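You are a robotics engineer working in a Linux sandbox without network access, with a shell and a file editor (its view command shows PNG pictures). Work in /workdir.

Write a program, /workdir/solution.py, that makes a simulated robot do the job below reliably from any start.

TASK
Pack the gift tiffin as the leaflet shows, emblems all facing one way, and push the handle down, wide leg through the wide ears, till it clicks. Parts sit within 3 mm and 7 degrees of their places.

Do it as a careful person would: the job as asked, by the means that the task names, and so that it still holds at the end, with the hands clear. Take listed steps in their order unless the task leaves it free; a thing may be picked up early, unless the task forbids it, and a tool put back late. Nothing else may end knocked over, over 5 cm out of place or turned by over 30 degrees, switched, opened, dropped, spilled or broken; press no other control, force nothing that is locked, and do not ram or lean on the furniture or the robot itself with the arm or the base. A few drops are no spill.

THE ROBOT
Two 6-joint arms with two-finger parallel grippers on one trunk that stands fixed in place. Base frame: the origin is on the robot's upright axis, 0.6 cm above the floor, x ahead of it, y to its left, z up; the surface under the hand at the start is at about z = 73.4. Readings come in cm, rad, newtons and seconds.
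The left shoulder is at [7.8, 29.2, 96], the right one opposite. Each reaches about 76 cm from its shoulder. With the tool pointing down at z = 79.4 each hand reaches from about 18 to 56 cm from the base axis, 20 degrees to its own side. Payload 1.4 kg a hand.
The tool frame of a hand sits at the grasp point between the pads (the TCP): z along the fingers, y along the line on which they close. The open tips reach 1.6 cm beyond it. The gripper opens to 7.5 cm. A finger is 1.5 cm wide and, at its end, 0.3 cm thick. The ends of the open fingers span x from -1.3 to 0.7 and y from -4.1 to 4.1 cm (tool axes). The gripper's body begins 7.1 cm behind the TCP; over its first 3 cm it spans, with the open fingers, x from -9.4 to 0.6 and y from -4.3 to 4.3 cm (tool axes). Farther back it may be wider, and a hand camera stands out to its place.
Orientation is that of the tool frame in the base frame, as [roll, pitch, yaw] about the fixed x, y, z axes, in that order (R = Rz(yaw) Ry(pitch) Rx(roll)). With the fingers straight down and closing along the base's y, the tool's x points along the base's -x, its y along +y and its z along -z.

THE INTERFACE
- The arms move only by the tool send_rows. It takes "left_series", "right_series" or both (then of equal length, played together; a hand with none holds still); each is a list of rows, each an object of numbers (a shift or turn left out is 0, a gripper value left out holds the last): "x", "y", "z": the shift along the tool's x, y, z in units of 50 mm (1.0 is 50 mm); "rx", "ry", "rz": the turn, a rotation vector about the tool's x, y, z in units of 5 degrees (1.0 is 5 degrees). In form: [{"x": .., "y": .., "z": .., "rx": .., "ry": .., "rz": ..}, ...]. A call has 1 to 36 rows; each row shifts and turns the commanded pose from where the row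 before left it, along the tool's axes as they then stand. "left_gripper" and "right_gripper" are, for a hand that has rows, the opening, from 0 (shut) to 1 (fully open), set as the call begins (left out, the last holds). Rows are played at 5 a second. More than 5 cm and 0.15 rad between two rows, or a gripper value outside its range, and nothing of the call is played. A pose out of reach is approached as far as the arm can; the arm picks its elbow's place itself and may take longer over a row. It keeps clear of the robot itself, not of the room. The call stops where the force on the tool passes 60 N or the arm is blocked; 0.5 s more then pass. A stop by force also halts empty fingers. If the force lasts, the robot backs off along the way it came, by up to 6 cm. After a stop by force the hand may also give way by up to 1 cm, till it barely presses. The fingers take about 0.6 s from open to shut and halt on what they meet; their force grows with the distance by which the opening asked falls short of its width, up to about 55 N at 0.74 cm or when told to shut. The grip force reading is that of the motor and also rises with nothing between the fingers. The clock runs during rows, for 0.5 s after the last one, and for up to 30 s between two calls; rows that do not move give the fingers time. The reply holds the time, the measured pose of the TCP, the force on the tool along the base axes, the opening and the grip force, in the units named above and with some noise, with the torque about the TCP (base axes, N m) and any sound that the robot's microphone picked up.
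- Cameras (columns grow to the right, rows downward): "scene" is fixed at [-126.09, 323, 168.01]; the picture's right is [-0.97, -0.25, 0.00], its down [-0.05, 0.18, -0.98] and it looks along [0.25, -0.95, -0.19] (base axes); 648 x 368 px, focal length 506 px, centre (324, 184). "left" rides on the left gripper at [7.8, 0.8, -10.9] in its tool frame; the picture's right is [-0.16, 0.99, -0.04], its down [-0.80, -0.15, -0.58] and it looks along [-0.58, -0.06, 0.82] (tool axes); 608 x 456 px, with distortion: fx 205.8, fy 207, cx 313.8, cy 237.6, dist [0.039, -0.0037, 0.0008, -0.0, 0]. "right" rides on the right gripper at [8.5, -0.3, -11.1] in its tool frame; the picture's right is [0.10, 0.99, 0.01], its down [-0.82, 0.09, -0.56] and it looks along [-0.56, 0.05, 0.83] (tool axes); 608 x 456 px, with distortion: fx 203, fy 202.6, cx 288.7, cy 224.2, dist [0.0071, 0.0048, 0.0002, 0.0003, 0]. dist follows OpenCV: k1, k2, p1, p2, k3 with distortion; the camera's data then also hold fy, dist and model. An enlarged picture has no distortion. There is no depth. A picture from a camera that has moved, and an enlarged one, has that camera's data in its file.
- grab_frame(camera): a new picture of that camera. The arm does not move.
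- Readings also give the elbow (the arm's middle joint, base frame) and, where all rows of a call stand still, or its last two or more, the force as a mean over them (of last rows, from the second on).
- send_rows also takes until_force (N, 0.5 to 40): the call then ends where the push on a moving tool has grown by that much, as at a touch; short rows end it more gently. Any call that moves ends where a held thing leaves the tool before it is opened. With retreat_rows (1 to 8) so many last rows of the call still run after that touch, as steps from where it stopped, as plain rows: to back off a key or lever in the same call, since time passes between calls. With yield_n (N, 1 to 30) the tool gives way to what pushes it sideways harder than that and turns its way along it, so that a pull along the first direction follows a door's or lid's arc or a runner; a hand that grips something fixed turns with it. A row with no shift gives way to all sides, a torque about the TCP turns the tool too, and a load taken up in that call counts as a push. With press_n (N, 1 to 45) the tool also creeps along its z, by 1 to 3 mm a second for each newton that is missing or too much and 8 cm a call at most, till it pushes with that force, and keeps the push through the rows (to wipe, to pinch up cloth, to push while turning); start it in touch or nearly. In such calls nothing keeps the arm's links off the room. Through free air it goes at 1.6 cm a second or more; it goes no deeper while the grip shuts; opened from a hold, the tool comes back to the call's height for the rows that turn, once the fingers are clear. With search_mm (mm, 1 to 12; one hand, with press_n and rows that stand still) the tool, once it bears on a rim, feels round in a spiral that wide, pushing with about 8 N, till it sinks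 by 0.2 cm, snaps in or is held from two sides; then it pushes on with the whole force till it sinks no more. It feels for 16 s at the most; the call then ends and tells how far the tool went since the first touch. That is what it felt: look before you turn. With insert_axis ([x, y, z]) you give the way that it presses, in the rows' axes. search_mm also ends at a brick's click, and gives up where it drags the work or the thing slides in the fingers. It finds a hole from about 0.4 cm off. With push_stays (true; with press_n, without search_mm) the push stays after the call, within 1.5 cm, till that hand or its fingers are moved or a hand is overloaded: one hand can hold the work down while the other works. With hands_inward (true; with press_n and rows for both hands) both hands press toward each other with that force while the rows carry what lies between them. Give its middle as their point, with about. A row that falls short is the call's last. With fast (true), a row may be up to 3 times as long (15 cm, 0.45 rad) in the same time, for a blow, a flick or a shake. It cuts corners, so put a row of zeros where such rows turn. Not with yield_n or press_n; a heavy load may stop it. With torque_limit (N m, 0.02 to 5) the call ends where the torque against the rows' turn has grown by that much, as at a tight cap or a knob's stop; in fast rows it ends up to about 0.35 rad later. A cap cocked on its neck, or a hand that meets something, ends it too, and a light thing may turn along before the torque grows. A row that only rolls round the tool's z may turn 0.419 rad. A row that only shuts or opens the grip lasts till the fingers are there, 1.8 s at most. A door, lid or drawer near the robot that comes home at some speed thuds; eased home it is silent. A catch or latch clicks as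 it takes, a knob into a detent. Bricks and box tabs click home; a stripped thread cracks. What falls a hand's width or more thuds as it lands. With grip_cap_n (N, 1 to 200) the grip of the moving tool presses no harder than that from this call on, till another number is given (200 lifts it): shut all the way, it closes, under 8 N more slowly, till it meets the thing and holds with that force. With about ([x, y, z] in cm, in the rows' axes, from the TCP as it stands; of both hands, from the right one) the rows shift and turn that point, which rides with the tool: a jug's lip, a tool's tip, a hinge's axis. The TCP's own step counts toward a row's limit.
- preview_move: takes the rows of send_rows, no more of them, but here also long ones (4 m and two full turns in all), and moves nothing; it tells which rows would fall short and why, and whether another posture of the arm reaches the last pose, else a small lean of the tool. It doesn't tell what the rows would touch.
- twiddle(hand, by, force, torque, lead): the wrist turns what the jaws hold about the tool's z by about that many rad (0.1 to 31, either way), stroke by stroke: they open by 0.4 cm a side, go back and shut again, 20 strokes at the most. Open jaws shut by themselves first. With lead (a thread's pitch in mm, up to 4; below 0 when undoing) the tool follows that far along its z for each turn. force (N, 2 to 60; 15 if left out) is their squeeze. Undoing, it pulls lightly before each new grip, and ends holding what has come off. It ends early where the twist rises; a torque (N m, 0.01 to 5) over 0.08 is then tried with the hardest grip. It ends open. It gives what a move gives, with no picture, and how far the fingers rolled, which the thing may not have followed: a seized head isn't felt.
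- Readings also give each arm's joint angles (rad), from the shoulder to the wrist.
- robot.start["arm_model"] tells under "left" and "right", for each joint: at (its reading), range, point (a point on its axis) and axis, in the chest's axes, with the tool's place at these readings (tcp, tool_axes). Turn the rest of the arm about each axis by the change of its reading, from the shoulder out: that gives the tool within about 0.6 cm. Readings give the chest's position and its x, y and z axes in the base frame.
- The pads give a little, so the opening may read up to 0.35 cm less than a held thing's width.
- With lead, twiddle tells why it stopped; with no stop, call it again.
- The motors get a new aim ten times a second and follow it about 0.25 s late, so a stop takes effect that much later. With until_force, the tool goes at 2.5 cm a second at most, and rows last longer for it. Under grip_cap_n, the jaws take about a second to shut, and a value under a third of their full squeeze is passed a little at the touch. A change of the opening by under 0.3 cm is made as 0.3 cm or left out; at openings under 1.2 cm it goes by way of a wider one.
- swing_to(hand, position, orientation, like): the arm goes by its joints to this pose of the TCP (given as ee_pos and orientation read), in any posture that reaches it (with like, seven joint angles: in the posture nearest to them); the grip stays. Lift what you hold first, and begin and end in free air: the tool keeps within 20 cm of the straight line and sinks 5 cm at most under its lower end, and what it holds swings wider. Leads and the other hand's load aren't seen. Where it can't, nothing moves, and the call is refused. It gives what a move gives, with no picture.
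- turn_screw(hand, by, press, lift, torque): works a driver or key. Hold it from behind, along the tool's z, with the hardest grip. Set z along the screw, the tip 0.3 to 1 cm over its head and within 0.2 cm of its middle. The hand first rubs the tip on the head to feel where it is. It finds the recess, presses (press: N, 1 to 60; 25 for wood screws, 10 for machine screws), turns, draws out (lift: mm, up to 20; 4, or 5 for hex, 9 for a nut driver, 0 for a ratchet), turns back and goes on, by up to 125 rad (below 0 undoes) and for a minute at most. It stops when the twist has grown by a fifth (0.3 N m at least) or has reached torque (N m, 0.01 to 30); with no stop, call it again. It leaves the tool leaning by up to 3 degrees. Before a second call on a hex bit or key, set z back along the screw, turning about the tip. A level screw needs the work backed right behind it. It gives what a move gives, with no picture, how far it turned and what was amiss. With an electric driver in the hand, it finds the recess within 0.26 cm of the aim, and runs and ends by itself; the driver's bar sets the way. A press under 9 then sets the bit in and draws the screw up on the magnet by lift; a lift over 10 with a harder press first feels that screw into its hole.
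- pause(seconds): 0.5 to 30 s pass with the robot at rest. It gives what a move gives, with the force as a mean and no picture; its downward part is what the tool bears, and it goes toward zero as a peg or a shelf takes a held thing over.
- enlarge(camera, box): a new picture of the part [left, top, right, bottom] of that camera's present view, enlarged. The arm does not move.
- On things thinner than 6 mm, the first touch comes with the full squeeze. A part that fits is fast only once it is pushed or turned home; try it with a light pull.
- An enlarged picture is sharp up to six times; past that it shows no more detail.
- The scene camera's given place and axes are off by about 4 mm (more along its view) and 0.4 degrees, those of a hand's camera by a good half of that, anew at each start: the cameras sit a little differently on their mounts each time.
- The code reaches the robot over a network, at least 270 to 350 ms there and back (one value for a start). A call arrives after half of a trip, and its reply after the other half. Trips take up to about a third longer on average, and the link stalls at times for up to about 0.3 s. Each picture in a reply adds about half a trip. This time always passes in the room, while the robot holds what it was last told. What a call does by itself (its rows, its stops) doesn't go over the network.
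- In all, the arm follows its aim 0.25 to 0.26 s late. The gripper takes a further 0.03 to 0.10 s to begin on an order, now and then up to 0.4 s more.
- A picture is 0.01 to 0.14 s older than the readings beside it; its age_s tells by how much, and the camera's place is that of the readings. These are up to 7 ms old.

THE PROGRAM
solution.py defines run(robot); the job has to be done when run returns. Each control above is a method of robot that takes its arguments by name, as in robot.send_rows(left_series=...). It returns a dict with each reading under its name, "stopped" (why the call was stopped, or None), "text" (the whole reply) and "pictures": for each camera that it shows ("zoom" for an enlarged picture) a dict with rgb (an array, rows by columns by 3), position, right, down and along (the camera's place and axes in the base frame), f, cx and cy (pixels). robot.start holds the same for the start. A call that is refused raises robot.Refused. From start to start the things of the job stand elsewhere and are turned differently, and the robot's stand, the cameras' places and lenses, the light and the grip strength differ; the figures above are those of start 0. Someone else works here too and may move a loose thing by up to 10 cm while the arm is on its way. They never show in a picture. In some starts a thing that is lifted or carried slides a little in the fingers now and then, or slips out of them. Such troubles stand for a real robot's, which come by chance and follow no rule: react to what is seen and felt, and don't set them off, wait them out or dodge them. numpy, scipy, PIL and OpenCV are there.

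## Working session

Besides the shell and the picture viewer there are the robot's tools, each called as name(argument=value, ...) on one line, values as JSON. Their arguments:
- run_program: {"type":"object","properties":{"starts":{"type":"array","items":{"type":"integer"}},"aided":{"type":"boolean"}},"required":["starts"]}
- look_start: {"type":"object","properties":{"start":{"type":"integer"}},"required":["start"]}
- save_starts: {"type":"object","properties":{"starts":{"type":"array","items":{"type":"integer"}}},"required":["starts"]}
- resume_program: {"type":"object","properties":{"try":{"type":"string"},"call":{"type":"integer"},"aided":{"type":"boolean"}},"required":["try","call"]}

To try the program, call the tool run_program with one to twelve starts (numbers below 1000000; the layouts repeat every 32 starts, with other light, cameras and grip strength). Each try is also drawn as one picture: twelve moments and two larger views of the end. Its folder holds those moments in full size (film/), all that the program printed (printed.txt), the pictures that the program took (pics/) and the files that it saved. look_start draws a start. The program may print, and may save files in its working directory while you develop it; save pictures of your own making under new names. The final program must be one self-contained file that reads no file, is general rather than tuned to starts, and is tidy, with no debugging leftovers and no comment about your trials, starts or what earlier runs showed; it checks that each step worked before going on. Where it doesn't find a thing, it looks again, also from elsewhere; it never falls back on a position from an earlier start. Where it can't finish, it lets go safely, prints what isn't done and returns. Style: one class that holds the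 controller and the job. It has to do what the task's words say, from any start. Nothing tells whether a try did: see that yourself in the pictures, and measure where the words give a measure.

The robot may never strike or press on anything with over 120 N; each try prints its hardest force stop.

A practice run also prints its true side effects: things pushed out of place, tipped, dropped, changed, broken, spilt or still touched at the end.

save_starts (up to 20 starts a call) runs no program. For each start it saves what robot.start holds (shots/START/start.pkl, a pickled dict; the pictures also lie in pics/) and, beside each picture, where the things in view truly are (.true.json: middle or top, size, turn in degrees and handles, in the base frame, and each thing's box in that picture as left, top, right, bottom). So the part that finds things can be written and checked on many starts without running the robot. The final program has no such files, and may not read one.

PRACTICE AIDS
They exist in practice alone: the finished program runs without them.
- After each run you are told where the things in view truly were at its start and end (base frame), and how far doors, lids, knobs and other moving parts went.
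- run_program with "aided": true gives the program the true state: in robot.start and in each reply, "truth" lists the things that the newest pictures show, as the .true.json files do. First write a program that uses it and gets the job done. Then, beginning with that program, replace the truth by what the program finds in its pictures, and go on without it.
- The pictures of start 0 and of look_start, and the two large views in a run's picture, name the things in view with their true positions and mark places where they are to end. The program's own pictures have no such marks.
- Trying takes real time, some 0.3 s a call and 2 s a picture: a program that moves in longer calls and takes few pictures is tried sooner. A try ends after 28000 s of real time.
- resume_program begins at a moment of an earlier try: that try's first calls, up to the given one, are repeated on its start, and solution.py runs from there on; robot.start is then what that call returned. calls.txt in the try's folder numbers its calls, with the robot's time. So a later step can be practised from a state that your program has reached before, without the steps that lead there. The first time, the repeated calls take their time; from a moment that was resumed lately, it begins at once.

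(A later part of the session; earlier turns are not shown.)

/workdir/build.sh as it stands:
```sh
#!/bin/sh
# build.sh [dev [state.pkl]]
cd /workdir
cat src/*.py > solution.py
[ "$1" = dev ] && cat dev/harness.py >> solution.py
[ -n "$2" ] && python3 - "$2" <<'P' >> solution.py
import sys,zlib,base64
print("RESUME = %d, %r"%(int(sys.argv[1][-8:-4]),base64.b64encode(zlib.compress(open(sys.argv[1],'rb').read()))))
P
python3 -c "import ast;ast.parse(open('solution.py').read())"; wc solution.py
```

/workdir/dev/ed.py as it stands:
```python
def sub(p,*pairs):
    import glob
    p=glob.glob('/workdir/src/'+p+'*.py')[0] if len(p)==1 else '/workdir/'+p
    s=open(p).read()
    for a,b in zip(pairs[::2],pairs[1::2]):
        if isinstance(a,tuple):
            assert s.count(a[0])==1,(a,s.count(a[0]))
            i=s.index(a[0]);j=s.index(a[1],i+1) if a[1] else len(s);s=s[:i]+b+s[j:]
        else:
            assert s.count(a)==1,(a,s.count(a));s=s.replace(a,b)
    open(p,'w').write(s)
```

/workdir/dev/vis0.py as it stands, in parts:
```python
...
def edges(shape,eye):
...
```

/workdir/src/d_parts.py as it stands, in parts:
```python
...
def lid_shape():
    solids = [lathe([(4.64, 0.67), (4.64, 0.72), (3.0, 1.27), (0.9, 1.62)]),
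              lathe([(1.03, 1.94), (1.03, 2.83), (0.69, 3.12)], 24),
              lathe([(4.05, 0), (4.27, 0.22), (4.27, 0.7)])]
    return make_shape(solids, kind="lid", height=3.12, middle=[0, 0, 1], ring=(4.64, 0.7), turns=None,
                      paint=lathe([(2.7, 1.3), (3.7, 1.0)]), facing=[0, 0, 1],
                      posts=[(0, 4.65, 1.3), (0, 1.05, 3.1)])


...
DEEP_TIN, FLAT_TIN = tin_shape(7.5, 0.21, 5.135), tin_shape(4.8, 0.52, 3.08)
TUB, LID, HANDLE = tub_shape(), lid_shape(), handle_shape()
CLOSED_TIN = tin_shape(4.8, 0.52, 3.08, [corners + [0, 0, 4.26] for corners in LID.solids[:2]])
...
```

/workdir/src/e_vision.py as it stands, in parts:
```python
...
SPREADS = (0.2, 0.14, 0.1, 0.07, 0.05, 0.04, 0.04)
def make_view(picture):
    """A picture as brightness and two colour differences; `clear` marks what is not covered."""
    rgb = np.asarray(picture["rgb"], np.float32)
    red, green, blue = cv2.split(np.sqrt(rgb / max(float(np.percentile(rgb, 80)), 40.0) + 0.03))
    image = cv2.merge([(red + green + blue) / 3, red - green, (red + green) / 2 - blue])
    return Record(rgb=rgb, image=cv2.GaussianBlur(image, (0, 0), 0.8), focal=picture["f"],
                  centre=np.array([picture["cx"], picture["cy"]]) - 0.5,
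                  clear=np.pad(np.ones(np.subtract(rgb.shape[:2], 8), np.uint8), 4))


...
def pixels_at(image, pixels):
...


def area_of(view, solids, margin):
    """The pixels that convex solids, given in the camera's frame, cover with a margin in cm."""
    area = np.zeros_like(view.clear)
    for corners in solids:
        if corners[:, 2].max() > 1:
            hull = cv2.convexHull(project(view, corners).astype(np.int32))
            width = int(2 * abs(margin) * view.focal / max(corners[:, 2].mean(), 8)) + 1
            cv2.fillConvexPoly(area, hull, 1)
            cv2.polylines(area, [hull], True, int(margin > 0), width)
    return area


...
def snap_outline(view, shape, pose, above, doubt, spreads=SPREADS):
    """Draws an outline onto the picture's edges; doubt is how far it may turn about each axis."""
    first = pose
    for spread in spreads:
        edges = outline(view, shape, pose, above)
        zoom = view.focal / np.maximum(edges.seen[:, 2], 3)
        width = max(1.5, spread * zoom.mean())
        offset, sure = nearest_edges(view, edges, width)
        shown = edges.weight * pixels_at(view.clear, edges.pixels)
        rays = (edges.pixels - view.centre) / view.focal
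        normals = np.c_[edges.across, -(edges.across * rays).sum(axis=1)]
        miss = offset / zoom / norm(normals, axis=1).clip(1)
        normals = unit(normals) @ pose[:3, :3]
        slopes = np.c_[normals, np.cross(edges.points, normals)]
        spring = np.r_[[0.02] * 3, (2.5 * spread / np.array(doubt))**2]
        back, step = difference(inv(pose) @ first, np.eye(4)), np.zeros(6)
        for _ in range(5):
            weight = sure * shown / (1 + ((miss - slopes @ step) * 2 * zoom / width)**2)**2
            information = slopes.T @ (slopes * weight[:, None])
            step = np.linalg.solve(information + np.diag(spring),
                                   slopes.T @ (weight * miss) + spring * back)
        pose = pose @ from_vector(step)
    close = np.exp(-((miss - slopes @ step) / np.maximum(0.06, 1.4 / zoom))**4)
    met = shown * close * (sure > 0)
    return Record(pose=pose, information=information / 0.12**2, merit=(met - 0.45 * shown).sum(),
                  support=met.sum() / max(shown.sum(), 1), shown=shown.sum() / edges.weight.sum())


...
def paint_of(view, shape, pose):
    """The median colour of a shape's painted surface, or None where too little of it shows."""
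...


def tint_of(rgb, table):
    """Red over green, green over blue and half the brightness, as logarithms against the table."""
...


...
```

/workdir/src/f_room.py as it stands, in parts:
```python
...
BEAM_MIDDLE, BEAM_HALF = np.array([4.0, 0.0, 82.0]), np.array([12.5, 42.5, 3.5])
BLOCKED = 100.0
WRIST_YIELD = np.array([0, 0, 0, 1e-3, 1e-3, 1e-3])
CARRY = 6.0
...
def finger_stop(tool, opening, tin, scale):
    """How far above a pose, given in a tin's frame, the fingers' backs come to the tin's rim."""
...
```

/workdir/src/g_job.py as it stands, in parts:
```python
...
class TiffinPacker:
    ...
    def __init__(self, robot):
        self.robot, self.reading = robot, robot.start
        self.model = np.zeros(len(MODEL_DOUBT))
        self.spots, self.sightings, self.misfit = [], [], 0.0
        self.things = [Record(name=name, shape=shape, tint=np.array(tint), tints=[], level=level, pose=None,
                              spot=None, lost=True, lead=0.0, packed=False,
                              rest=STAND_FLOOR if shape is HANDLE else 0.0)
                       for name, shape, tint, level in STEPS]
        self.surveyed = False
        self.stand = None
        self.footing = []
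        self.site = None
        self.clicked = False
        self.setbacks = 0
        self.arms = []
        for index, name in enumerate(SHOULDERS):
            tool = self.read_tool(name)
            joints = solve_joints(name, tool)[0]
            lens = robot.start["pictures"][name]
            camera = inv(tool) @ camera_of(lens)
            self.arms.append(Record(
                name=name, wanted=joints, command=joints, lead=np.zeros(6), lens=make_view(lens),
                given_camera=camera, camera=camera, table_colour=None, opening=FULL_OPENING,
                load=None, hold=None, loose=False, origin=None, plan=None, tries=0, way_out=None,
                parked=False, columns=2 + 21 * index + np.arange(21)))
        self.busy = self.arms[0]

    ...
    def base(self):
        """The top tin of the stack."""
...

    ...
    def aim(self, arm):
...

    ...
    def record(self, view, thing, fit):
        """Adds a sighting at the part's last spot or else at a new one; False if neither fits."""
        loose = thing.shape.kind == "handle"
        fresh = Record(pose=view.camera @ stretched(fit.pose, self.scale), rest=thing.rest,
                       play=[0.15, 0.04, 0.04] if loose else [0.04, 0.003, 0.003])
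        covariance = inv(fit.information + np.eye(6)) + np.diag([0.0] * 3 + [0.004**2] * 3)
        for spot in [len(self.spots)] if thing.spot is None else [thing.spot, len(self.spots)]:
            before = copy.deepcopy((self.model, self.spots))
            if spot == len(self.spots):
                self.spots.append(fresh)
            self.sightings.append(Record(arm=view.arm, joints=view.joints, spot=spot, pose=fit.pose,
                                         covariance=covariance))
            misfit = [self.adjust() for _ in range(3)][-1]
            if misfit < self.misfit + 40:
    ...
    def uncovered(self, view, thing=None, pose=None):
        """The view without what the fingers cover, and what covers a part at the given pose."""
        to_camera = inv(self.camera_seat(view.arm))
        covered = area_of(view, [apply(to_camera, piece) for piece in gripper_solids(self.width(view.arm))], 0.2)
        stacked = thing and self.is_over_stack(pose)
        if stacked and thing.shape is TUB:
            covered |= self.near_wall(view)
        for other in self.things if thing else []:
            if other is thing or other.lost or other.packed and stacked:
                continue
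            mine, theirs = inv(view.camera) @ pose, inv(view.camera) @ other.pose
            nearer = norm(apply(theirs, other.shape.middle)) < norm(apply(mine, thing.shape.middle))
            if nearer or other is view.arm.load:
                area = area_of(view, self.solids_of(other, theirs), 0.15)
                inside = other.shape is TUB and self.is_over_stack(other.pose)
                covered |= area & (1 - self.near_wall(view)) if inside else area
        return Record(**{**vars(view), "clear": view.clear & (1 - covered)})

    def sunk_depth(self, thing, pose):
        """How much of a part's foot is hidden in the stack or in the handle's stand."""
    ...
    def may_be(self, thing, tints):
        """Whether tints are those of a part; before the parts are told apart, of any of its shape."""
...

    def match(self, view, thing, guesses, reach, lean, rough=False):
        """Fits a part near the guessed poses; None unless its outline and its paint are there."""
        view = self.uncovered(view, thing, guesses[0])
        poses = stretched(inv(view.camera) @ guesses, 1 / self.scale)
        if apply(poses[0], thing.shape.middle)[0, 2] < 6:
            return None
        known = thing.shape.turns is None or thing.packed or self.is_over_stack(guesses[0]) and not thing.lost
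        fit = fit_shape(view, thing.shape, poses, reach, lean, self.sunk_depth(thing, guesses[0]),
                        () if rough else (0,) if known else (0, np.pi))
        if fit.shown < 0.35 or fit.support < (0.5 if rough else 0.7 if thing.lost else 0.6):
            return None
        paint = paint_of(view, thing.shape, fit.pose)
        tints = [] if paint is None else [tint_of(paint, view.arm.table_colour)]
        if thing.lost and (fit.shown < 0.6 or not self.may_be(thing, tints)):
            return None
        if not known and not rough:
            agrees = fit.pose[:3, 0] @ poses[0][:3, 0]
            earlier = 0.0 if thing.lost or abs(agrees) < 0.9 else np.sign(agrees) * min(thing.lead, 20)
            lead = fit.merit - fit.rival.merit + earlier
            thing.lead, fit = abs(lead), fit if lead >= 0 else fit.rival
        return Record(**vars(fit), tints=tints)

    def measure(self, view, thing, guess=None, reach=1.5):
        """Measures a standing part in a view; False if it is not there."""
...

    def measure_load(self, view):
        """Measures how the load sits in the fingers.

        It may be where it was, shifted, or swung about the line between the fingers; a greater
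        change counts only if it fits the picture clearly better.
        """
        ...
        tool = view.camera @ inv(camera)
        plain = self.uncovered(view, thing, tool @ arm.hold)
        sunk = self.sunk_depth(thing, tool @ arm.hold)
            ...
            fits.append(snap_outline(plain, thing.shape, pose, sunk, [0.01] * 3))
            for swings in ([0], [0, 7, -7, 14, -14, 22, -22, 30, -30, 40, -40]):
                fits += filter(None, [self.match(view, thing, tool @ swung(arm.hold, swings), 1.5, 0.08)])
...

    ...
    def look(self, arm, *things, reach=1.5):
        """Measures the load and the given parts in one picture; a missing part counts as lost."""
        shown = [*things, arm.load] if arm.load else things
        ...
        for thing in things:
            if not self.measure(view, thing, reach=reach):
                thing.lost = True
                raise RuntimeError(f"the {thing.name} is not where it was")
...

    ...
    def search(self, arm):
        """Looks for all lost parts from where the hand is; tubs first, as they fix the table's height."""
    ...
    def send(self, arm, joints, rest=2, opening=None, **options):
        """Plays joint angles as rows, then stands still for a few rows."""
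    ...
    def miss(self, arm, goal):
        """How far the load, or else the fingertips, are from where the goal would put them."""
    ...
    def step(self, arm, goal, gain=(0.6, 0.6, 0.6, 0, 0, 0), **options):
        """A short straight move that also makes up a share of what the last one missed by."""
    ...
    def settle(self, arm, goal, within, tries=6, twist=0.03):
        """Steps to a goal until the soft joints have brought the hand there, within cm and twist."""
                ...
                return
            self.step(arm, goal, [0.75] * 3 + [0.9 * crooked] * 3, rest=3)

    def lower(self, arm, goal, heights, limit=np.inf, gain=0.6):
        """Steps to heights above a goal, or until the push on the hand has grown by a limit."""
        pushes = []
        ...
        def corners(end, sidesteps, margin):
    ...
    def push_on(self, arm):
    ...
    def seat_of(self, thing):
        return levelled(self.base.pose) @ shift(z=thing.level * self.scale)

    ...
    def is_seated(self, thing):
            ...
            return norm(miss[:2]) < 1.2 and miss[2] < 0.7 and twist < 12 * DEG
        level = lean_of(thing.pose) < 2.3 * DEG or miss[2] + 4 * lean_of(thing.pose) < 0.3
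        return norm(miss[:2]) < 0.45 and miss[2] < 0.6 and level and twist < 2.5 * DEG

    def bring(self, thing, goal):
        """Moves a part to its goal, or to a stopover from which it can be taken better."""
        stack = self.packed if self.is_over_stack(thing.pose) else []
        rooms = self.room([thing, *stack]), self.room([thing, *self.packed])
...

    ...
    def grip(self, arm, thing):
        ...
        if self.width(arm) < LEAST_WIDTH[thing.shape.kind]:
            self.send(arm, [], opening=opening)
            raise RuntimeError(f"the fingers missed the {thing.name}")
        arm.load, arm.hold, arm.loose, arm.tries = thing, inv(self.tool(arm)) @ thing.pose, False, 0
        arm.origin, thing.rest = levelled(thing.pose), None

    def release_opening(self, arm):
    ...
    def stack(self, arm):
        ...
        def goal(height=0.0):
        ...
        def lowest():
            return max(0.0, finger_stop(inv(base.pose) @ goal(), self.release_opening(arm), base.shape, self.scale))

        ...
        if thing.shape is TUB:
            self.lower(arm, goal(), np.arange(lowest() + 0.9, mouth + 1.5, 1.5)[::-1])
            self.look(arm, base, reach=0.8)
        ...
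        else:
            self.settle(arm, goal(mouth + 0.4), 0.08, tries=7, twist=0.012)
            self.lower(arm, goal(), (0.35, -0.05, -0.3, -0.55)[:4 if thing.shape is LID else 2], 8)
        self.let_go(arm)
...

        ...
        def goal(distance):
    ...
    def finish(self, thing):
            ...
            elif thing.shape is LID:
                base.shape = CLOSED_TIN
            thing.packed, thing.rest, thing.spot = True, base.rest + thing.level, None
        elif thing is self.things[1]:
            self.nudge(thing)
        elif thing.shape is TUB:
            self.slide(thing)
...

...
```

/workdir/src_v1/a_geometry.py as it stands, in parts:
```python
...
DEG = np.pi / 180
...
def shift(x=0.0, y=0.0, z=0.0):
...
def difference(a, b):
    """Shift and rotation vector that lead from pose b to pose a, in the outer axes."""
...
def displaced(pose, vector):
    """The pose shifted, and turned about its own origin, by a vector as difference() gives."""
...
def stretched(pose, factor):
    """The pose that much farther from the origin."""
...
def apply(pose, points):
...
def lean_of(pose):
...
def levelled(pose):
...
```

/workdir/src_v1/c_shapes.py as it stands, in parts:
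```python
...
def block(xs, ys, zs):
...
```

```bash
cd /workdir && sed -n '/def measure_load/,/def measure_tub/p' src/g_job.py | head -12; cat > /tmp/e.py <<'E'
import sys; sys.path.insert(0,'dev')
from ed import sub
sub('e',
'''    """A picture as brightness and two colour differences; `clear` marks what is not covered."""
''','''    """A picture as brightness and two colour differences.

    `clear` marks what is not known to be covered, and `unsure` what may be covered all the same.
    """
''',
'''                  clear=np.pad(np.ones(np.subtract(rgb.shape[:2], 8), np.uint8), 4))''',
'''                  clear=np.pad(np.ones(np.subtract(rgb.shape[:2], 8), np.uint8), 4),
                  unsure=np.zeros(rgb.shape[:2], np.uint8))''',
'''    met = shown * close * (sure > 0)
''','''    met = shown * close * (sure > 0)
    shown = np.where(pixels_at(view.unsure, edges.pixels), met, shown)
''',
'''        if corners[:, 2].max() > 1:''','''        if (corners[:, 2] > 1).any():''')
sub('f','''BLOCKED = 100.0''','''AROUND_BEAM = BEAM_MIDDLE + (BEAM_HALF + 1.5) * block([-1, 1], np.linspace(-1, 1, 30), [-1, 1])
BLOCKED = 100.0''')
sub('d','(4.64, 0.67), (4.64, 0.72)','(4.67, 0.67), (4.67, 0.72)','ring=(4.64, 0.7)','ring=(4.67, 0.7)','posts=[(0, 4.65, 1.3)','posts=[(0, 4.7, 1.3)')
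sub('g',
'''inv(fit.information + np.eye(6)) + np.diag([0.0] * 3 + [0.004**2] * 3)''','''inv(fit.information + np.diag([1] * 5 + [100])) + np.diag([0] * 3 + [0.004**2] * 3)''',
'''        return Record(**{**vars(view), "clear": view.clear & (1 - covered)})
''','''        view = Record(**{**vars(view), "clear": view.clear & (1 - covered)})
        if thing:
            beam = apply(inv(view.camera), AROUND_BEAM)
            view.unsure = area_of(view, [beam[beam[:, 2] > 1]], 0)
        return view
''',
'''        if fit.shown < 0.35 or fit.support < (0.5 if rough else 0.7 if thing.lost else 0.6):
            return None
        paint = paint_of(view, thing.shape, fit.pose)
        tints = [] if paint is None else [tint_of(paint, view.arm.table_colour)]
        if thing.lost and (fit.shown < 0.6 or not self.may_be(thing, tints)):
''','''        if fit.shown * fit.support < 0.28 or fit.support < (0.5 if rough else 0.7 if thing.lost else 0.6):
            return None
        paint = paint_of(view, thing.shape, fit.pose)
        tints = [] if paint is None or fit.shown < 0.6 else [tint_of(paint, view.arm.table_colour)]
        if thing.lost and not self.may_be(thing, tints):
''',
'''    def match(self''','''    def overlay(self, view, thing, pose, spreads=SPREADS[-1:]):
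        """Draws a part's outline onto the edges right beside it, with no search."""
        seen = stretched(inv(view.camera) @ pose, 1 / self.scale)
        return snap_outline(self.uncovered(view, thing, pose), thing.shape, seen,
                            self.sunk_depth(thing, pose), [0.01] * 3, spreads)

    def match(self''',
('''        plain = self.uncovered(view, thing, tool @ arm.hold)''','''            for swings in'''),
'''        fits = [self.overlay(view, thing, tool @ arm.hold)]
        fits[0].pose = stretched(inv(camera) @ arm.hold, 1 / self.scale)
        if fits[0].shown > 0.55 and self.sunk_depth(thing, tool @ arm.hold) < 1:
            fits.append(self.overlay(view, thing, tool @ arm.hold, SPREADS))
''',
'''            if not self.measure(view, thing, reach=reach):
                thing.lost''','''            if not self.measure(view, thing, reach=reach) and self.overlay(view, thing, thing.pose).shown > 0.4:
                thing.lost''',
'''"""Measures the load and the given parts in one picture; a missing part counts as lost."""''',
'''"""Measures the load and the given parts in one picture; a part that should show and doesn't is lost."""''',
'''[0.9 * crooked] * 3, rest=3)
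''','''[0.9 * crooked] * 3, rest=3)
            if self.push_on(arm) > 16:
                raise RuntimeError(f"the {arm.name} hand bears on something")
''',
'''            self.send(arm, [], opening=opening)
''','''            self.send(arm, [], opening=opening)
            thing.lost = True
''',
('''        level = lean_of(thing.pose) < 2.3''','''

    def bring'''),
'''        return norm(miss[:2]) < 1.5 and miss[2] < 0.6 and lean_of(thing.pose) < 2.6 * DEG and twist < 2.5 * DEG''',
('''            self.lower(arm, goal(), np.arange(lowest() + 0.9''','''        else:
            self.settle(arm, goal(mouth + 0.4)'''),
'''            self.lower(arm, goal(), np.arange(lowest() + 0.7, mouth + 1.5, 1.5)[::-1])
            self.look(arm, base, reach=0.8)
            self.settle(arm, goal(lowest()), 0.05, tries=9, twist=1)
''',
'''            return max(0.0, finger_stop(inv(base.pose) @ goal(), self.release_opening(arm), base.shape, self.scale))''',
'''            stop = finger_stop(inv(base.pose) @ goal(), self.release_opening(arm), base.shape, self.scale)
            return max(stop + 0.1, 0.55 if thing is self.things[2] else 0.4)''',
'''(0.35, -0.05, -0.3, -0.55)[:4 if thing.shape is LID else 2], 8)''','''(0.35, 0.05 if thing.shape is LID else -0.03))''',
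)
E
python3 /tmp/e.py && ./build.sh dev;  sed -n '/def slide/,/def nudge/p' src/g_job.py
```

```text
    def measure_load(self, view):
        """Measures how the load sits in the fingers.

        It may be where it was, shifted, or swung about the line between the fingers; a greater
        change counts only if it fits the picture clearly better.
        """
        arm, thing, camera = view.arm, view.arm.load, self.camera_seat(view.arm)
        tool = view.camera @ inv(camera)
        plain = self.uncovered(view, thing, tool @ arm.hold)
        sunk = self.sunk_depth(thing, tool @ arm.hold)
        pose = stretched(inv(camera) @ arm.hold, 1 / self.scale)
        fits = [snap_outline(plain, thing.shape, pose, sunk, [0.01] * 3, SPREADS[-1:])]
 1849 11154 94083 solution.py
    def slide(self, tub):
        """Takes a tub between the fingers where it stands, and slides it to the middle of its tin."""
        offset, opening = (self.seat_of(tub) - tub.pose)[:3, 3], 5.49 * self.scale + 0.7
        inward = shift(*offset * max(0, 1 - 0.8 / norm(offset)))
        tools = (inward @ tub.pose @ self.grips(tub, True)[0]).reshape(-1, 4, 4)
        stops = np.array([finger_stop(inv(self.base.pose) @ tool, opening, self.base.shape, self.scale)
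                          for tool in tools])
        plan = self.easiest(shift(z=stops.clip(0, 0.7)) @ tools, 10 * (stops + 0.5).clip(0),
                            self.room([tub, *self.packed]), opening, (0, 7))
        self.reach_in(plan, np.array([0, 0, 1]), opening)
        arm, tub.pose = plan.arm, shift(*-offset) @ self.seat_of(tub)
        self.grip(arm, tub)
        arm.plan = Record(final=True)
        self.settle(arm, shift(z=0.1) @ self.seat_of(tub) @ inv(arm.hold), 0.05, tries=9, twist=1)
        arm.way_out = shift(z=CARRY) @ self.aim(arm)
        self.let_go(arm)
        self.withdraw(arm)

    def nudge(self, tub):
```

```bash
cd /workdir && ls runs/023_start10/film; python3 -c "
from PIL import Image
im=Image.open('runs/023_start10/film.png');print(im.size)"; cat shots/0/pics/*left.true.json 2>/dev/null | head -c 1500; ls shots/0 shots/0/pics
```

```text
00_0s.png
01_41s.png
02_99s.png
03_150s.png
04_215s.png
05_295s.png
06_475s.png
07_655s.png
08_812s.png
09_954s.png
10_1183s.png
11_1319s.png
(1280, 1000)
{"time_s": 0.0, "things": [{"name": "deep tiffin tin", "centre": [44.9, 11.5, 77.2], "size": [11.6, 9.3, 7.5], "yaw": -83.0, "tilt": 0, "foot_top_z": [73.4, 80.9], "box": [264, 219, 313, 276]}, {"name": "choco cookie tub", "centre": [45.3, -6.3, 75.0], "size": [5.5, 5.5, 3.1], "yaw": -150.0, "tilt": 0, "foot_top_z": [73.4, 76.5], "box": [189, 241, 220, 269]}, {"name": "choco cookie tub", "centre": [48.6, -25.1, 75.0], "size": [5.5, 5.5, 3.1], "yaw": -126.0, "tilt": 0, "foot_top_z": [73.4, 76.5], "box": [110, 266, 148, 293]}, {"name": "yellow tiffin tin", "centre": [52.6, 61.6, 75.8], "size": [11.6, 9.3, 4.8], "yaw": 147.0, "tilt": 0, "foot_top_z": [73.4, 78.2], "box": [485, 214, 553, 263]}, {"name": "cheese cookie tub", "centre": [62.3, 20.3, 75.0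], "size": [5.5, 5.5, 3.1], "yaw": -90.0, "tilt": 0, "foot_top_z": [73.4, 76.5], "box": [322, 279, 344, 302]}, {"name": "red tiffin tin", "centre": [37.1, 44.8, 75.8], "size": [11.6, 9.3, 4.8], "yaw": 34.0, "tilt": 0, "foot_top_z": [73.4, 78.2], "box": [420, 151, 489, 210]}, {"name": "jam cookie tub", "centre": [38.2, 28.2, 75.0], "size": [5.5, 5.5, 3.1], "yaw": -88.0, "tilt": 0, "foot_top_z": [73.4, 76.5], "box": [345, 184, 377, 216]}, {"name": "tiffin lid", "centre": [53.4, 41.3, 74.9], "size": [9.2, 9.2, 3.0], "yaw": -103.0, "tilt": 0, "foot_top_z": [73.4, 76.4], "box": [406, 232, 436, 254]}, {"name": "tiffin handle", "centre": [66.5, -5.1, 82.6], "size": [10.6, 2.0, 16.3], "yaw": -94.0, "tilt": 2, "foot_top_z": [74.4, 90.7]}]}shots/0:
pics
start.pkl

shots/0/pics:
000_left.json
000_left.png
000_left.true.json
000_right.json
000_right.png
000_right.true.json
000_scene.json
000_scene.png
000_scene.true.json
```

View /workdir/runs/023_start10/film.png

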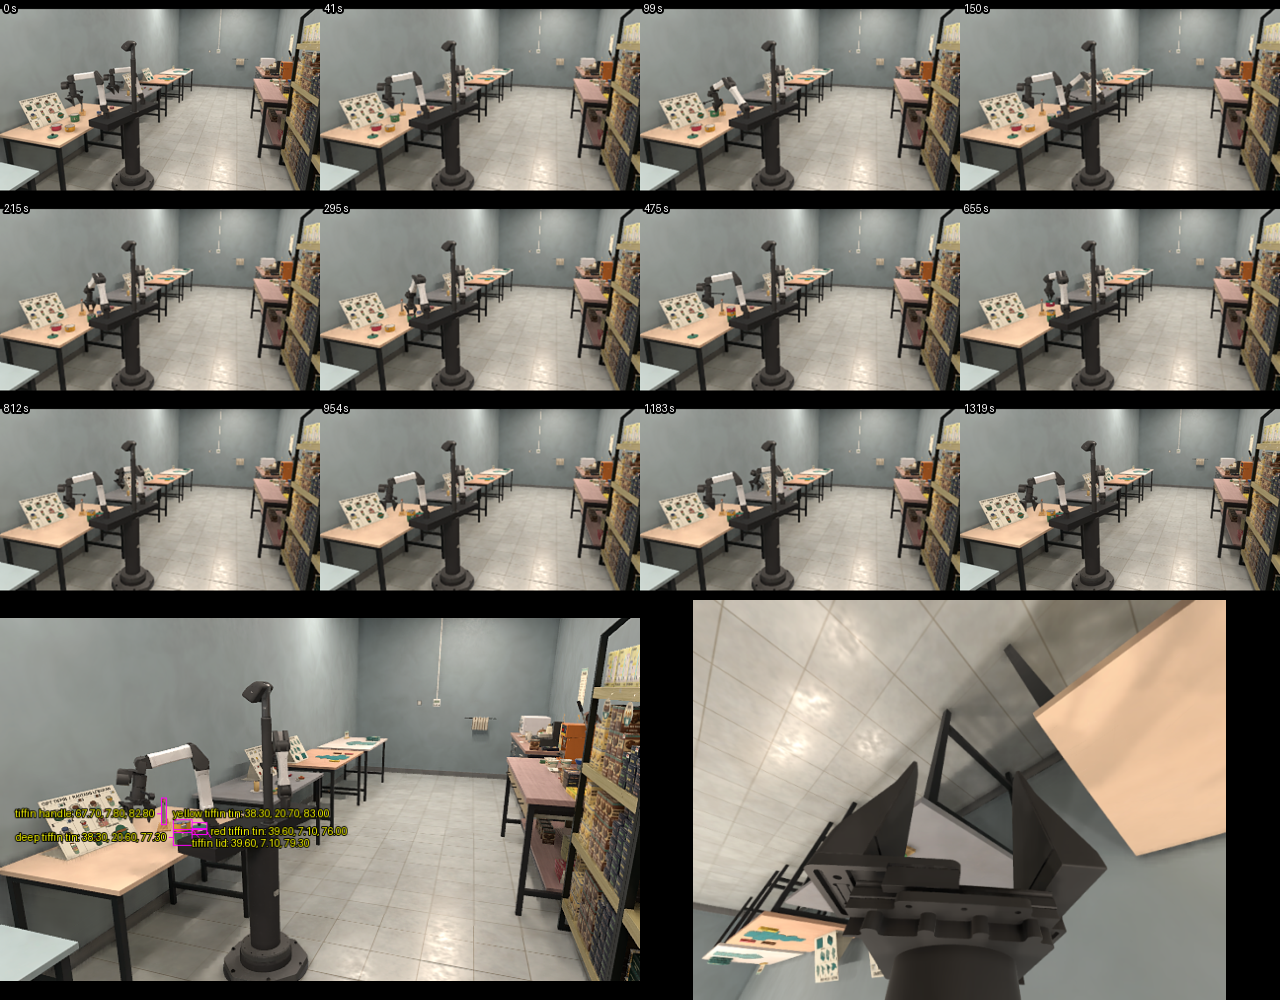

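```bash
cd /workdir && cat dev/bias.py; python3 dev/bias.py "02[23]*"
```

```text
"""load ERR minus base ERR in the same picture, as radial, sideways, up"""
import re,glob,sys,numpy as np,collections
D=collections.defaultdict(list)
for f in sum([glob.glob(f'/workdir/runs/{p}/trace.txt') for p in sys.argv[1:]],[]):
    L=open(f).read().split('\n')
    for a,b in zip(L,L[1:]):
        if ' load ' in a and ' see ' in b and a[:4]==b[:4] and 'ERR' in a and 'ERR' in b:
            e=[np.array(re.search(r'ERR\[(.*?)\]',x)[1].split(),float) for x in (a,b)]
            p=np.array(re.search(r'\[(.*?)\]',b)[1].split(),float)
            r=p[:2]-[6,30 if 'see l' in b else -30];r/=np.linalg.norm(r);d=e[0]-e[1]
            n=re.search('load (.*?) sup (\S+)',a)
            D[n[1]].append([d[:2]@r,d[1]*r[0]-d[0]*r[1],d[2],float(n[2])])
np.set_printoptions(precision=2,suppress=True,linewidth=200)
for k,v in D.items():
    v=np.array(v);print('%-17s'%k,len(v),v.mean(0),v.std(0),abs(v).max(0)[:3])
first choco tub   36 [0.01 0.05 0.1  0.94] [0.07 0.06 0.1  0.03] [0.17 0.2  0.45]
second choco tub  33 [-0.   -0.    0.06  0.92] [0.13 0.07 0.09 0.06] [0.25 0.19 0.28]
yellow tin        22 [ 0.09  0.05 -0.03  0.96] [0.06 0.1  0.09 0.01] [0.21 0.23 0.2 ]
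cheese tub        33 [-0.    0.    0.06  0.95] [0.07 0.05 0.06 0.03] [0.18 0.13 0.24]
red tin           20 [ 0.04  0.03 -0.02  0.94] [0.07 0.08 0.08 0.02] [0.17 0.19 0.14]
jam tub           30 [-0.02  0.    0.09  0.95] [0.06 0.06 0.06 0.03] [0.13 0.13 0.24]
lid               23 [-0.06  0.02  0.16  0.95] [0.06 0.07 0.07 0.04] [0.16 0.17 0.33]
handle            16 [ 0.05 -0.03  0.03  0.92] [0.04 0.08 0.11 0.04] [0.13 0.16 0.3 ]/workdir/dev/bias.py:11: SyntaxWarning: invalid escape sequence '\S'
  n=re.search('load (.*?) sup (\S+)',a)
```

```bash
cd /workdir && cat > /tmp/e.py <<'E'
import sys; sys.path.insert(0,'dev')
from ed import sub
sub('g',
'''        self.site = None
        self.clicked = False
''','''        self.site = None
        self.drift = np.zeros(6)
        self.clicked = False
''',
'''        return levelled(self.base.pose) @ shift(z=thing.level * self.scale)''',
'''        """Where a part belongs: on the top tin, but nearer to the line of the tins below."""
        return displaced(levelled(self.base.pose), -self.drift) @ shift(z=thing.level * self.scale)''',
'''                base.shape = CLOSED_TIN
''','''                base.shape = CLOSED_TIN
            elif thing.shape is FLAT_TIN:
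                miss = difference(thing.pose, self.seat_of(thing)).clip(-0.17, 0.17)
                self.drift = miss * [0.6, 0.6, 0, 0, 0, 0.6]
''',
'''        self.settle(arm, shift(z=0.1) @ self.seat_of(tub) @ inv(arm.hold), 0.05, tries=9, twist=1)
        arm.way_out = shift(z=CARRY) @ self.aim(arm)
''','''        arm.way_out = shift(z=CARRY) @ self.aim(arm)
        self.step(arm, shift(z=0.8) @ self.aim(arm))
        self.settle(arm, shift(z=0.55) @ self.seat_of(tub) @ inv(arm.hold), 0.05, tries=9, twist=1)
''')
E
python3 /tmp/e.py && ./build.sh dev
```

```text
 1855 11198 94476 solution.py
```

run_program(starts=[14,16,17,18,20,22,23,24], aided=true)

```text
start 14: the program ran to its end; ended at 846 s after 396 calls; force stops 0; side effects: none; picture: runs/024_start14/film.png
truly, at the start (base frame, cm): deep tiffin tin middle [38.2, 32.5, 77.5], turned 22.0 degrees; choco cookie tub middle [21.4, 16.0, 75.3], turned 13.0 degrees; choco cookie tub middle [35.5, 13.8, 75.3], turned 67.0 degrees; yellow tiffin tin middle [22.0, 72.6, 76.2], turned 178.0 degrees; cheese cookie tub middle [24.5, 30.8, 75.3], turned -102.0 degrees; red tiffin tin middle [16.6, 56.3, 76.2], turned 170.0 degrees; jam cookie tub middle [37.2, -6.8, 75.3], turned 45.0 degrees; tiffin lid middle [36.7, 51.5, 75.2], turned -91.0 degrees; tiffin handle middle [62.2, 14.0, 83.0], turned -126.0 degrees
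truly, at the end (base frame, cm): deep tiffin tin middle [28.3, 5.8, 77.5], turned 178.0 degrees; choco cookie tub middle [28.3, 5.7, 78.9], turned -63.0 degrees; choco cookie tub middle [28.4, 5.7, 75.8], turned -17.0 degrees; yellow tiffin tin middle [28.2, 5.7, 83.2], turned 178.0 degrees; cheese cookie tub middle [28.4, 5.8, 83.1], turned 126.0 degrees; red tiffin tin middle [28.2, 5.7, 87.5], turned 179.0 degrees; jam cookie tub middle [28.3, 5.8, 87.4], turned 73.0 degrees; tiffin lid middle [28.2, 5.8, 90.9], turned 178.0 degrees; tiffin handle middle [28.3, 5.8, 87.5], turned -180.0 degrees; leaflet middle [59.7, 62.7, 86.0], turned -72.0 degrees
FOUND dee[37 33]23/45 fir[34 14] sec[21 16] yel[21 72]179/58 che[24 31] red[15 56]171/30 jam[36 -6] lid[35 51] han[61 15]-126/111 calls 41 mf 56/18
The tiffin is packed.

start 16: the program ran to its end; ended at 693 s after 344 calls; force stops 0; side effects: none; picture: runs/024_start16/film.png
truly, at the start (base frame, cm): deep tiffin tin middle [54.4, 26.3, 77.2], turned 11.0 degrees; choco cookie tub middle [31.2, 21.8, 74.9], turned -174.0 degrees; choco cookie tub middle [66.0, 15.1, 74.9], turned 125.0 degrees; yellow tiffin tin middle [51.7, 45.2, 75.8], turned -58.0 degrees; cheese cookie tub middle [44.6, -8.4, 74.9], turned 24.0 degrees; red tiffin tin middle [28.7, 34.6, 75.8], turned -22.0 degrees; jam cookie tub middle [30.6, 14.0, 74.9], turned -74.0 degrees; tiffin lid middle [35.5, 57.7, 74.9], turned 39.0 degrees; tiffin handle middle [48.3, 4.2, 82.6], turned -58.0 degrees; handle stand middle [48.6, 4.4, 75.4], turned -58.0 degrees
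truly, at the end (base frame, cm): deep tiffin tin middle [43.2, 26.8, 77.2], turned -33.0 degrees; choco cookie tub middle [43.1, 27.1, 75.4], turned 136.0 degrees; choco cookie tub middle [43.1, 26.8, 78.5], turned 137.0 degrees; yellow tiffin tin middle [43.3, 26.9, 82.8], turned -33.0 degrees; cheese cookie tub middle [43.1, 27.0, 82.7], turned 53.0 degrees; red tiffin tin middle [43.3, 27.0, 87.1], turned -33.0 degrees; jam cookie tub middle [43.3, 27.1, 87.0], turned -44.0 degrees; tiffin lid middle [43.2, 27.1, 90.5], turned -11.0 degrees; tiffin handle middle [43.2, 26.8, 87.1], turned -33.0 degrees
FOUND dee[55 26]11/41 fir[32 22] sec[67 15] yel[52 45]-57/39 che[46 -8] red[30 34]-22/52 jam[32 14] lid[36 57] han[49 5]-57/112 calls 33 mf 38/19
The tiffin is packed.

start 17: the program ran to its end; ended at 857 s after 376 calls; force stops 0; side effects: none; picture: runs/024_start17/film.png
truly, at the start (base frame, cm): deep tiffin tin middle [25.6, 23.4, 76.9], turned 55.0 degrees; choco cookie tub middle [29.1, -6.4, 74.6], turned -171.0 degrees; choco cookie tub middle [42.0, -10.0, 74.6], turned -19.0 degrees; yellow tiffin tin middle [42.8, 54.5, 75.5], turned 96.0 degrees; cheese cookie tub middle [56.9, 19.1, 74.6], turned -74.0 degrees; red tiffin tin middle [24.4, 49.4, 75.5], turned -97.0 degrees; jam cookie tub middle [40.9, 17.4, 74.6], turned -164.0 degrees; tiffin lid middle [40.1, 32.5, 74.6], turned 1.0 degrees; tiffin handle middle [52.6, -3.7, 82.4], turned -109.0 degrees; handle stand middle [52.9, -3.8, 75.1], turned -109.0 degrees; leaflet middle [63.5, 55.0, 87.0], turned -83.0 degrees
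truly, at the end (base frame, cm): deep tiffin tin middle [27.9, 4.3, 76.9], turned -62.0 degrees; choco cookie tub middle [27.7, 4.3, 78.3], turned -150.0 degrees; choco cookie tub middle [27.8, 4.3, 75.1], turned 32.0 degrees; yellow tiffin tin middle [27.8, 4.2, 82.6], turned -62.0 degrees; cheese cookie tub middle [27.9, 4.3, 82.5], turned -102.0 degrees; red tiffin tin middle [27.8, 4.1, 86.8], turned -63.0 degrees; jam cookie tub middle [27.8, 4.2, 86.8], turned 167.0 degrees; tiffin lid middle [27.7, 4.2, 90.3], turned -48.0 degrees; tiffin handle middle [27.9, 4.3, 86.9], turned -61.0 degrees; leaflet middle [63.5, 55.0, 87.0], turned -83.0 degrees
FOUND dee[26 23]55/41 fir[42 -10] sec[29 -7] yel[43 55]96/51 che[57 19] red[25 49]-97/44 jam[41 17] lid[40 33] han[53 -4]-109/98 calls 36 mf 37/22
The tiffin is packed.

start 18: the program ran to its end; ended at 726 s after 324 calls; force stops 0; side effects: none; picture: runs/024_start18/film.png
truly, at the start (base frame, cm): deep tiffin tin middle [67.5, 22.9, 78.1], turned -71.0 degrees; choco cookie tub middle [40.0, 5.5, 75.9], turned -50.0 degrees; choco cookie tub middle [37.9, -15.9, 75.9], turned 68.0 degrees; yellow tiffin tin middle [42.2, 55.6, 76.8], turned 132.0 degrees; cheese cookie tub middle [58.6, 20.6, 75.9], turned -90.0 degrees; red tiffin tin middle [59.3, 38.0, 76.8], turned 104.0 degrees; jam cookie tub middle [49.4, -12.1, 75.9], turned 159.0 degrees; tiffin lid middle [44.2, 41.7, 75.8], turned 78.0 degrees; tiffin handle middle [49.3, 5.5, 83.5], turned -87.0 degrees; handle stand middle [49.6, 5.5, 76.4], turned -87.0 degrees
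truly, at the end (base frame, cm): deep tiffin tin middle [39.4, -6.4, 78.1], turned -55.0 degrees; choco cookie tub middle [39.4, -6.3, 76.4], turned -106.0 degrees; yellow tiffin tin middle [39.3, -6.5, 83.7], turned -55.0 degrees; red tiffin tin middle [39.3, -6.5, 87.9], turned -55.0 degrees; jam cookie tub middle [39.6, -6.7, 87.8], turned 173.0 degrees; tiffin lid middle [39.4, -6.6, 91.4], turned 13.0 degrees; tiffin handle middle [39.4, -6.4, 87.9], turned -57.0 degrees
FOUND dee[68 23]-70/38 fir[40 6] sec[38 -16] yel[42 56]132/48 che[59 21] red[60 38]104/52 jam[50 -12] lid[45 42] han[50 6]-87/65 calls 34 mf 34/21
Trouble: the yellow tin is not where it was
The tiffin is packed.

start 20: the program ran to its end; ended at 1548 s after 556 calls; force stops 0; side effects: tiffin handle was dropped, not set down; picture: runs/024_start20/film.png
truly, at the start (base frame, cm): deep tiffin tin middle [34.7, -10.4, 78.7], turned -76.0 degrees; choco cookie tub middle [42.2, 10.4, 76.4], turned 6.0 degrees; choco cookie tub middle [33.5, -33.1, 76.4], turned 78.0 degrees; yellow tiffin tin middle [56.9, 35.5, 77.3], turned -26.0 degrees; cheese cookie tub middle [44.0, -34.3, 76.4], turned -154.0 degrees; red tiffin tin middle [39.5, 41.6, 77.3], turned 107.0 degrees; jam cookie tub middle [56.3, 6.1, 76.4], turned -169.0 degrees; tiffin lid middle [37.6, 22.6, 76.4], turned -82.0 degrees; tiffin handle middle [63.1, -21.2, 84.1], turned -121.0 degrees; handle stand middle [62.8, -21.1, 76.9], turned -121.0 degrees
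truly, at the end (base frame, cm): deep tiffin tin middle [34.8, -10.3, 78.7], turned -75.0 degrees; choco cookie tub middle [34.9, -10.2, 80.0], turned -16.0 degrees; yellow tiffin tin middle [34.8, -10.4, 84.3], turned -75.0 degrees; cheese cookie tub middle [34.8, -10.4, 84.2], turned -108.0 degrees; red tiffin tin middle [34.8, -10.4, 88.5], turned -75.0 degrees; jam cookie tub middle [34.9, -10.6, 88.5], turned 167.0 degrees; tiffin lid middle [34.8, -10.4, 92.0], turned -124.0 degrees; tiffin handle middle [73.4, -34.3, 75.7], turned -147.0 degrees
FOUND dee[34 -10]-76/50 fir[33 -33] sec[42 10] yel[57 36]-27/26 che[43 -35] red[39 42]106/45 jam[56 6] lid[37 23] han[63 -22]-122/46 calls 38 mf 25/19
Trouble: the handle is not as it was in the fingers
Trouble: the handle is not where it was
Trouble: not found: handle
Trouble: not found: handle
Trouble: not found: handle
Trouble: not found: handle
Trouble: not found: handle
Trouble: not found: handle
Trouble: not found: handle

start 22: the program ran to its end; ended at 673 s after 313 calls; force stops 0; side effects: none; picture: runs/024_start22/film.png
truly, at the start (base frame, cm): deep tiffin tin middle [45.3, 23.2, 77.2], turned 178.0 degrees; choco cookie tub middle [28.9, 23.0, 74.9], turned 32.0 degrees; choco cookie tub middle [57.6, 14.8, 74.9], turned 143.0 degrees; yellow tiffin tin middle [41.0, 40.3, 75.8], turned -83.0 degrees; cheese cookie tub middle [28.6, 35.3, 74.9], turned -161.0 degrees; red tiffin tin middle [30.0, 58.7, 75.8], turned -12.0 degrees; jam cookie tub middle [47.6, 6.5, 74.9], turned 76.0 degrees; tiffin lid middle [44.6, 57.6, 74.9], turned -10.0 degrees; tiffin handle middle [46.5, -8.7, 82.8], turned -110.0 degrees; handle stand middle [46.8, -8.8, 75.4], turned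 -110.0 degrees
truly, at the end (base frame, cm): deep tiffin tin middle [35.2, 11.9, 77.2], turned -92.0 degrees; choco cookie tub middle [35.2, 11.8, 75.4], turned 49.0 degrees; choco cookie tub middle [35.1, 11.9, 78.6], turned 121.0 degrees; yellow tiffin tin middle [35.2, 11.8, 83.0], turned -92.0 degrees; cheese cookie tub middle [35.1, 11.8, 82.9], turned -154.0 degrees; red tiffin tin middle [35.1, 11.8, 87.3], turned -93.0 degrees; jam cookie tub middle [35.1, 11.7, 87.2], turned 102.0 degrees; tiffin lid middle [35.0, 11.8, 90.8], turned -75.0 degrees; tiffin handle middle [35.2, 11.9, 87.4], turned -93.0 degrees
FOUND dee[45 23]178/35 fir[28 23] sec[57 15] yel[41 40]-83/44 che[28 35] red[30 58]-12/46 jam[47 6] lid[44 57] han[46 -9]-110/109 calls 34 mf 39/19
The tiffin is packed.

start 23: the program ran to its end; ended at 816 s after 379 calls; force stops 0; side effects: none; picture: runs/024_start23/film.png
truly, at the start (base frame, cm): deep tiffin tin middle [48.1, 10.6, 77.5], turned 17.0 degrees; choco cookie tub middle [64.2, 12.1, 75.1], turned -177.0 degrees; choco cookie tub middle [33.4, -19.8, 75.1], turned -93.0 degrees; yellow tiffin tin middle [50.4, 28.9, 76.0], turned 95.0 degrees; cheese cookie tub middle [44.8, 1.5, 75.1], turned -170.0 degrees; red tiffin tin middle [42.4, 39.6, 76.0], turned -5.0 degrees; jam cookie tub middle [47.1, -22.1, 75.1], turned -70.0 degrees; tiffin lid middle [41.1, 51.5, 75.1], turned 69.0 degrees; tiffin handle middle [59.3, -19.9, 83.1], turned -102.0 degrees; handle stand middle [59.6, -19.9, 75.6], turned -102.0 degrees
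truly, at the end (base frame, cm): deep tiffin tin middle [35.7, -7.0, 77.5], turned -50.0 degrees; choco cookie tub middle [35.7, -6.9, 75.6], turned 155.0 degrees; choco cookie tub middle [35.5, -7.0, 78.9], turned -84.0 degrees; yellow tiffin tin middle [35.8, -6.9, 83.3], turned -50.0 degrees; cheese cookie tub middle [35.9, -7.0, 83.2], turned -178.0 degrees; red tiffin tin middle [35.9, -6.8, 87.7], turned -50.0 degrees; jam cookie tub middle [35.8, -6.8, 87.6], turned -42.0 degrees; tiffin lid middle [36.0, -6.9, 91.4], turned -7.0 degrees; tiffin handle middle [35.7, -7.0, 87.8], turned -50.0 degrees
FOUND dee[48 10]16/35 fir[64 11] sec[33 -20] yel[50 28]94/52 che[44 1] red[42 39]-6/42 jam[46 -23] lid[41 51] han[59 -21]-103/85 calls 42 mf 37/20
The tiffin is packed.

start 24: the program ran to its end; ended at 669 s after 304 calls; force stops 0; side effects: none; picture: runs/024_start24/film.png
truly, at the start (base frame, cm): deep tiffin tin middle [60.5, 12.8, 77.9], turned 164.0 degrees; choco cookie tub middle [26.8, 14.9, 75.7], turned 100.0 degrees; choco cookie tub middle [52.3, 34.2, 75.7], turned 18.0 degrees; yellow tiffin tin middle [22.4, 69.1, 76.5], turned -14.0 degrees; cheese cookie tub middle [43.2, -13.7, 75.7], turned 170.0 degrees; red tiffin tin middle [31.3, 37.7, 76.5], turned 26.0 degrees; jam cookie tub middle [39.2, 5.8, 75.7], turned 174.0 degrees; tiffin lid middle [42.3, 22.3, 75.6], turned -72.0 degrees; tiffin handle middle [58.2, -2.0, 83.2], turned -64.0 degrees; handle stand middle [58.5, -1.9, 76.2], turned -64.0 degrees
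truly, at the end (base frame, cm): deep tiffin tin middle [35.8, 51.1, 77.9], turned -50.0 degrees; choco cookie tub middle [35.9, 51.0, 76.2], turned -163.0 degrees; choco cookie tub middle [35.7, 51.0, 79.2], turned 55.0 degrees; yellow tiffin tin middle [35.8, 51.2, 83.4], turned -50.0 degrees; cheese cookie tub middle [35.8, 51.2, 83.3], turned -114.0 degrees; red tiffin tin middle [35.8, 51.2, 87.6], turned -50.0 degrees; jam cookie tub middle [35.9, 51.3, 87.5], turned -119.0 degrees; tiffin lid middle [35.7, 51.3, 91.1], turned -27.0 degrees; tiffin handle middle [35.8, 51.1, 87.6], turned -50.0 degrees; leaflet middle [63.5, 55.0, 87.6], turned -81.0 degrees
FOUND dee[59 12]163/32 fir[26 15] sec[51 34] yel[23 68]-15/55 che[42 -13] red[31 37]25/53 jam[38 6] lid[42 22] han[58 -2]-64/37 calls 38 mf 44/20
The tiffin is packed.
```

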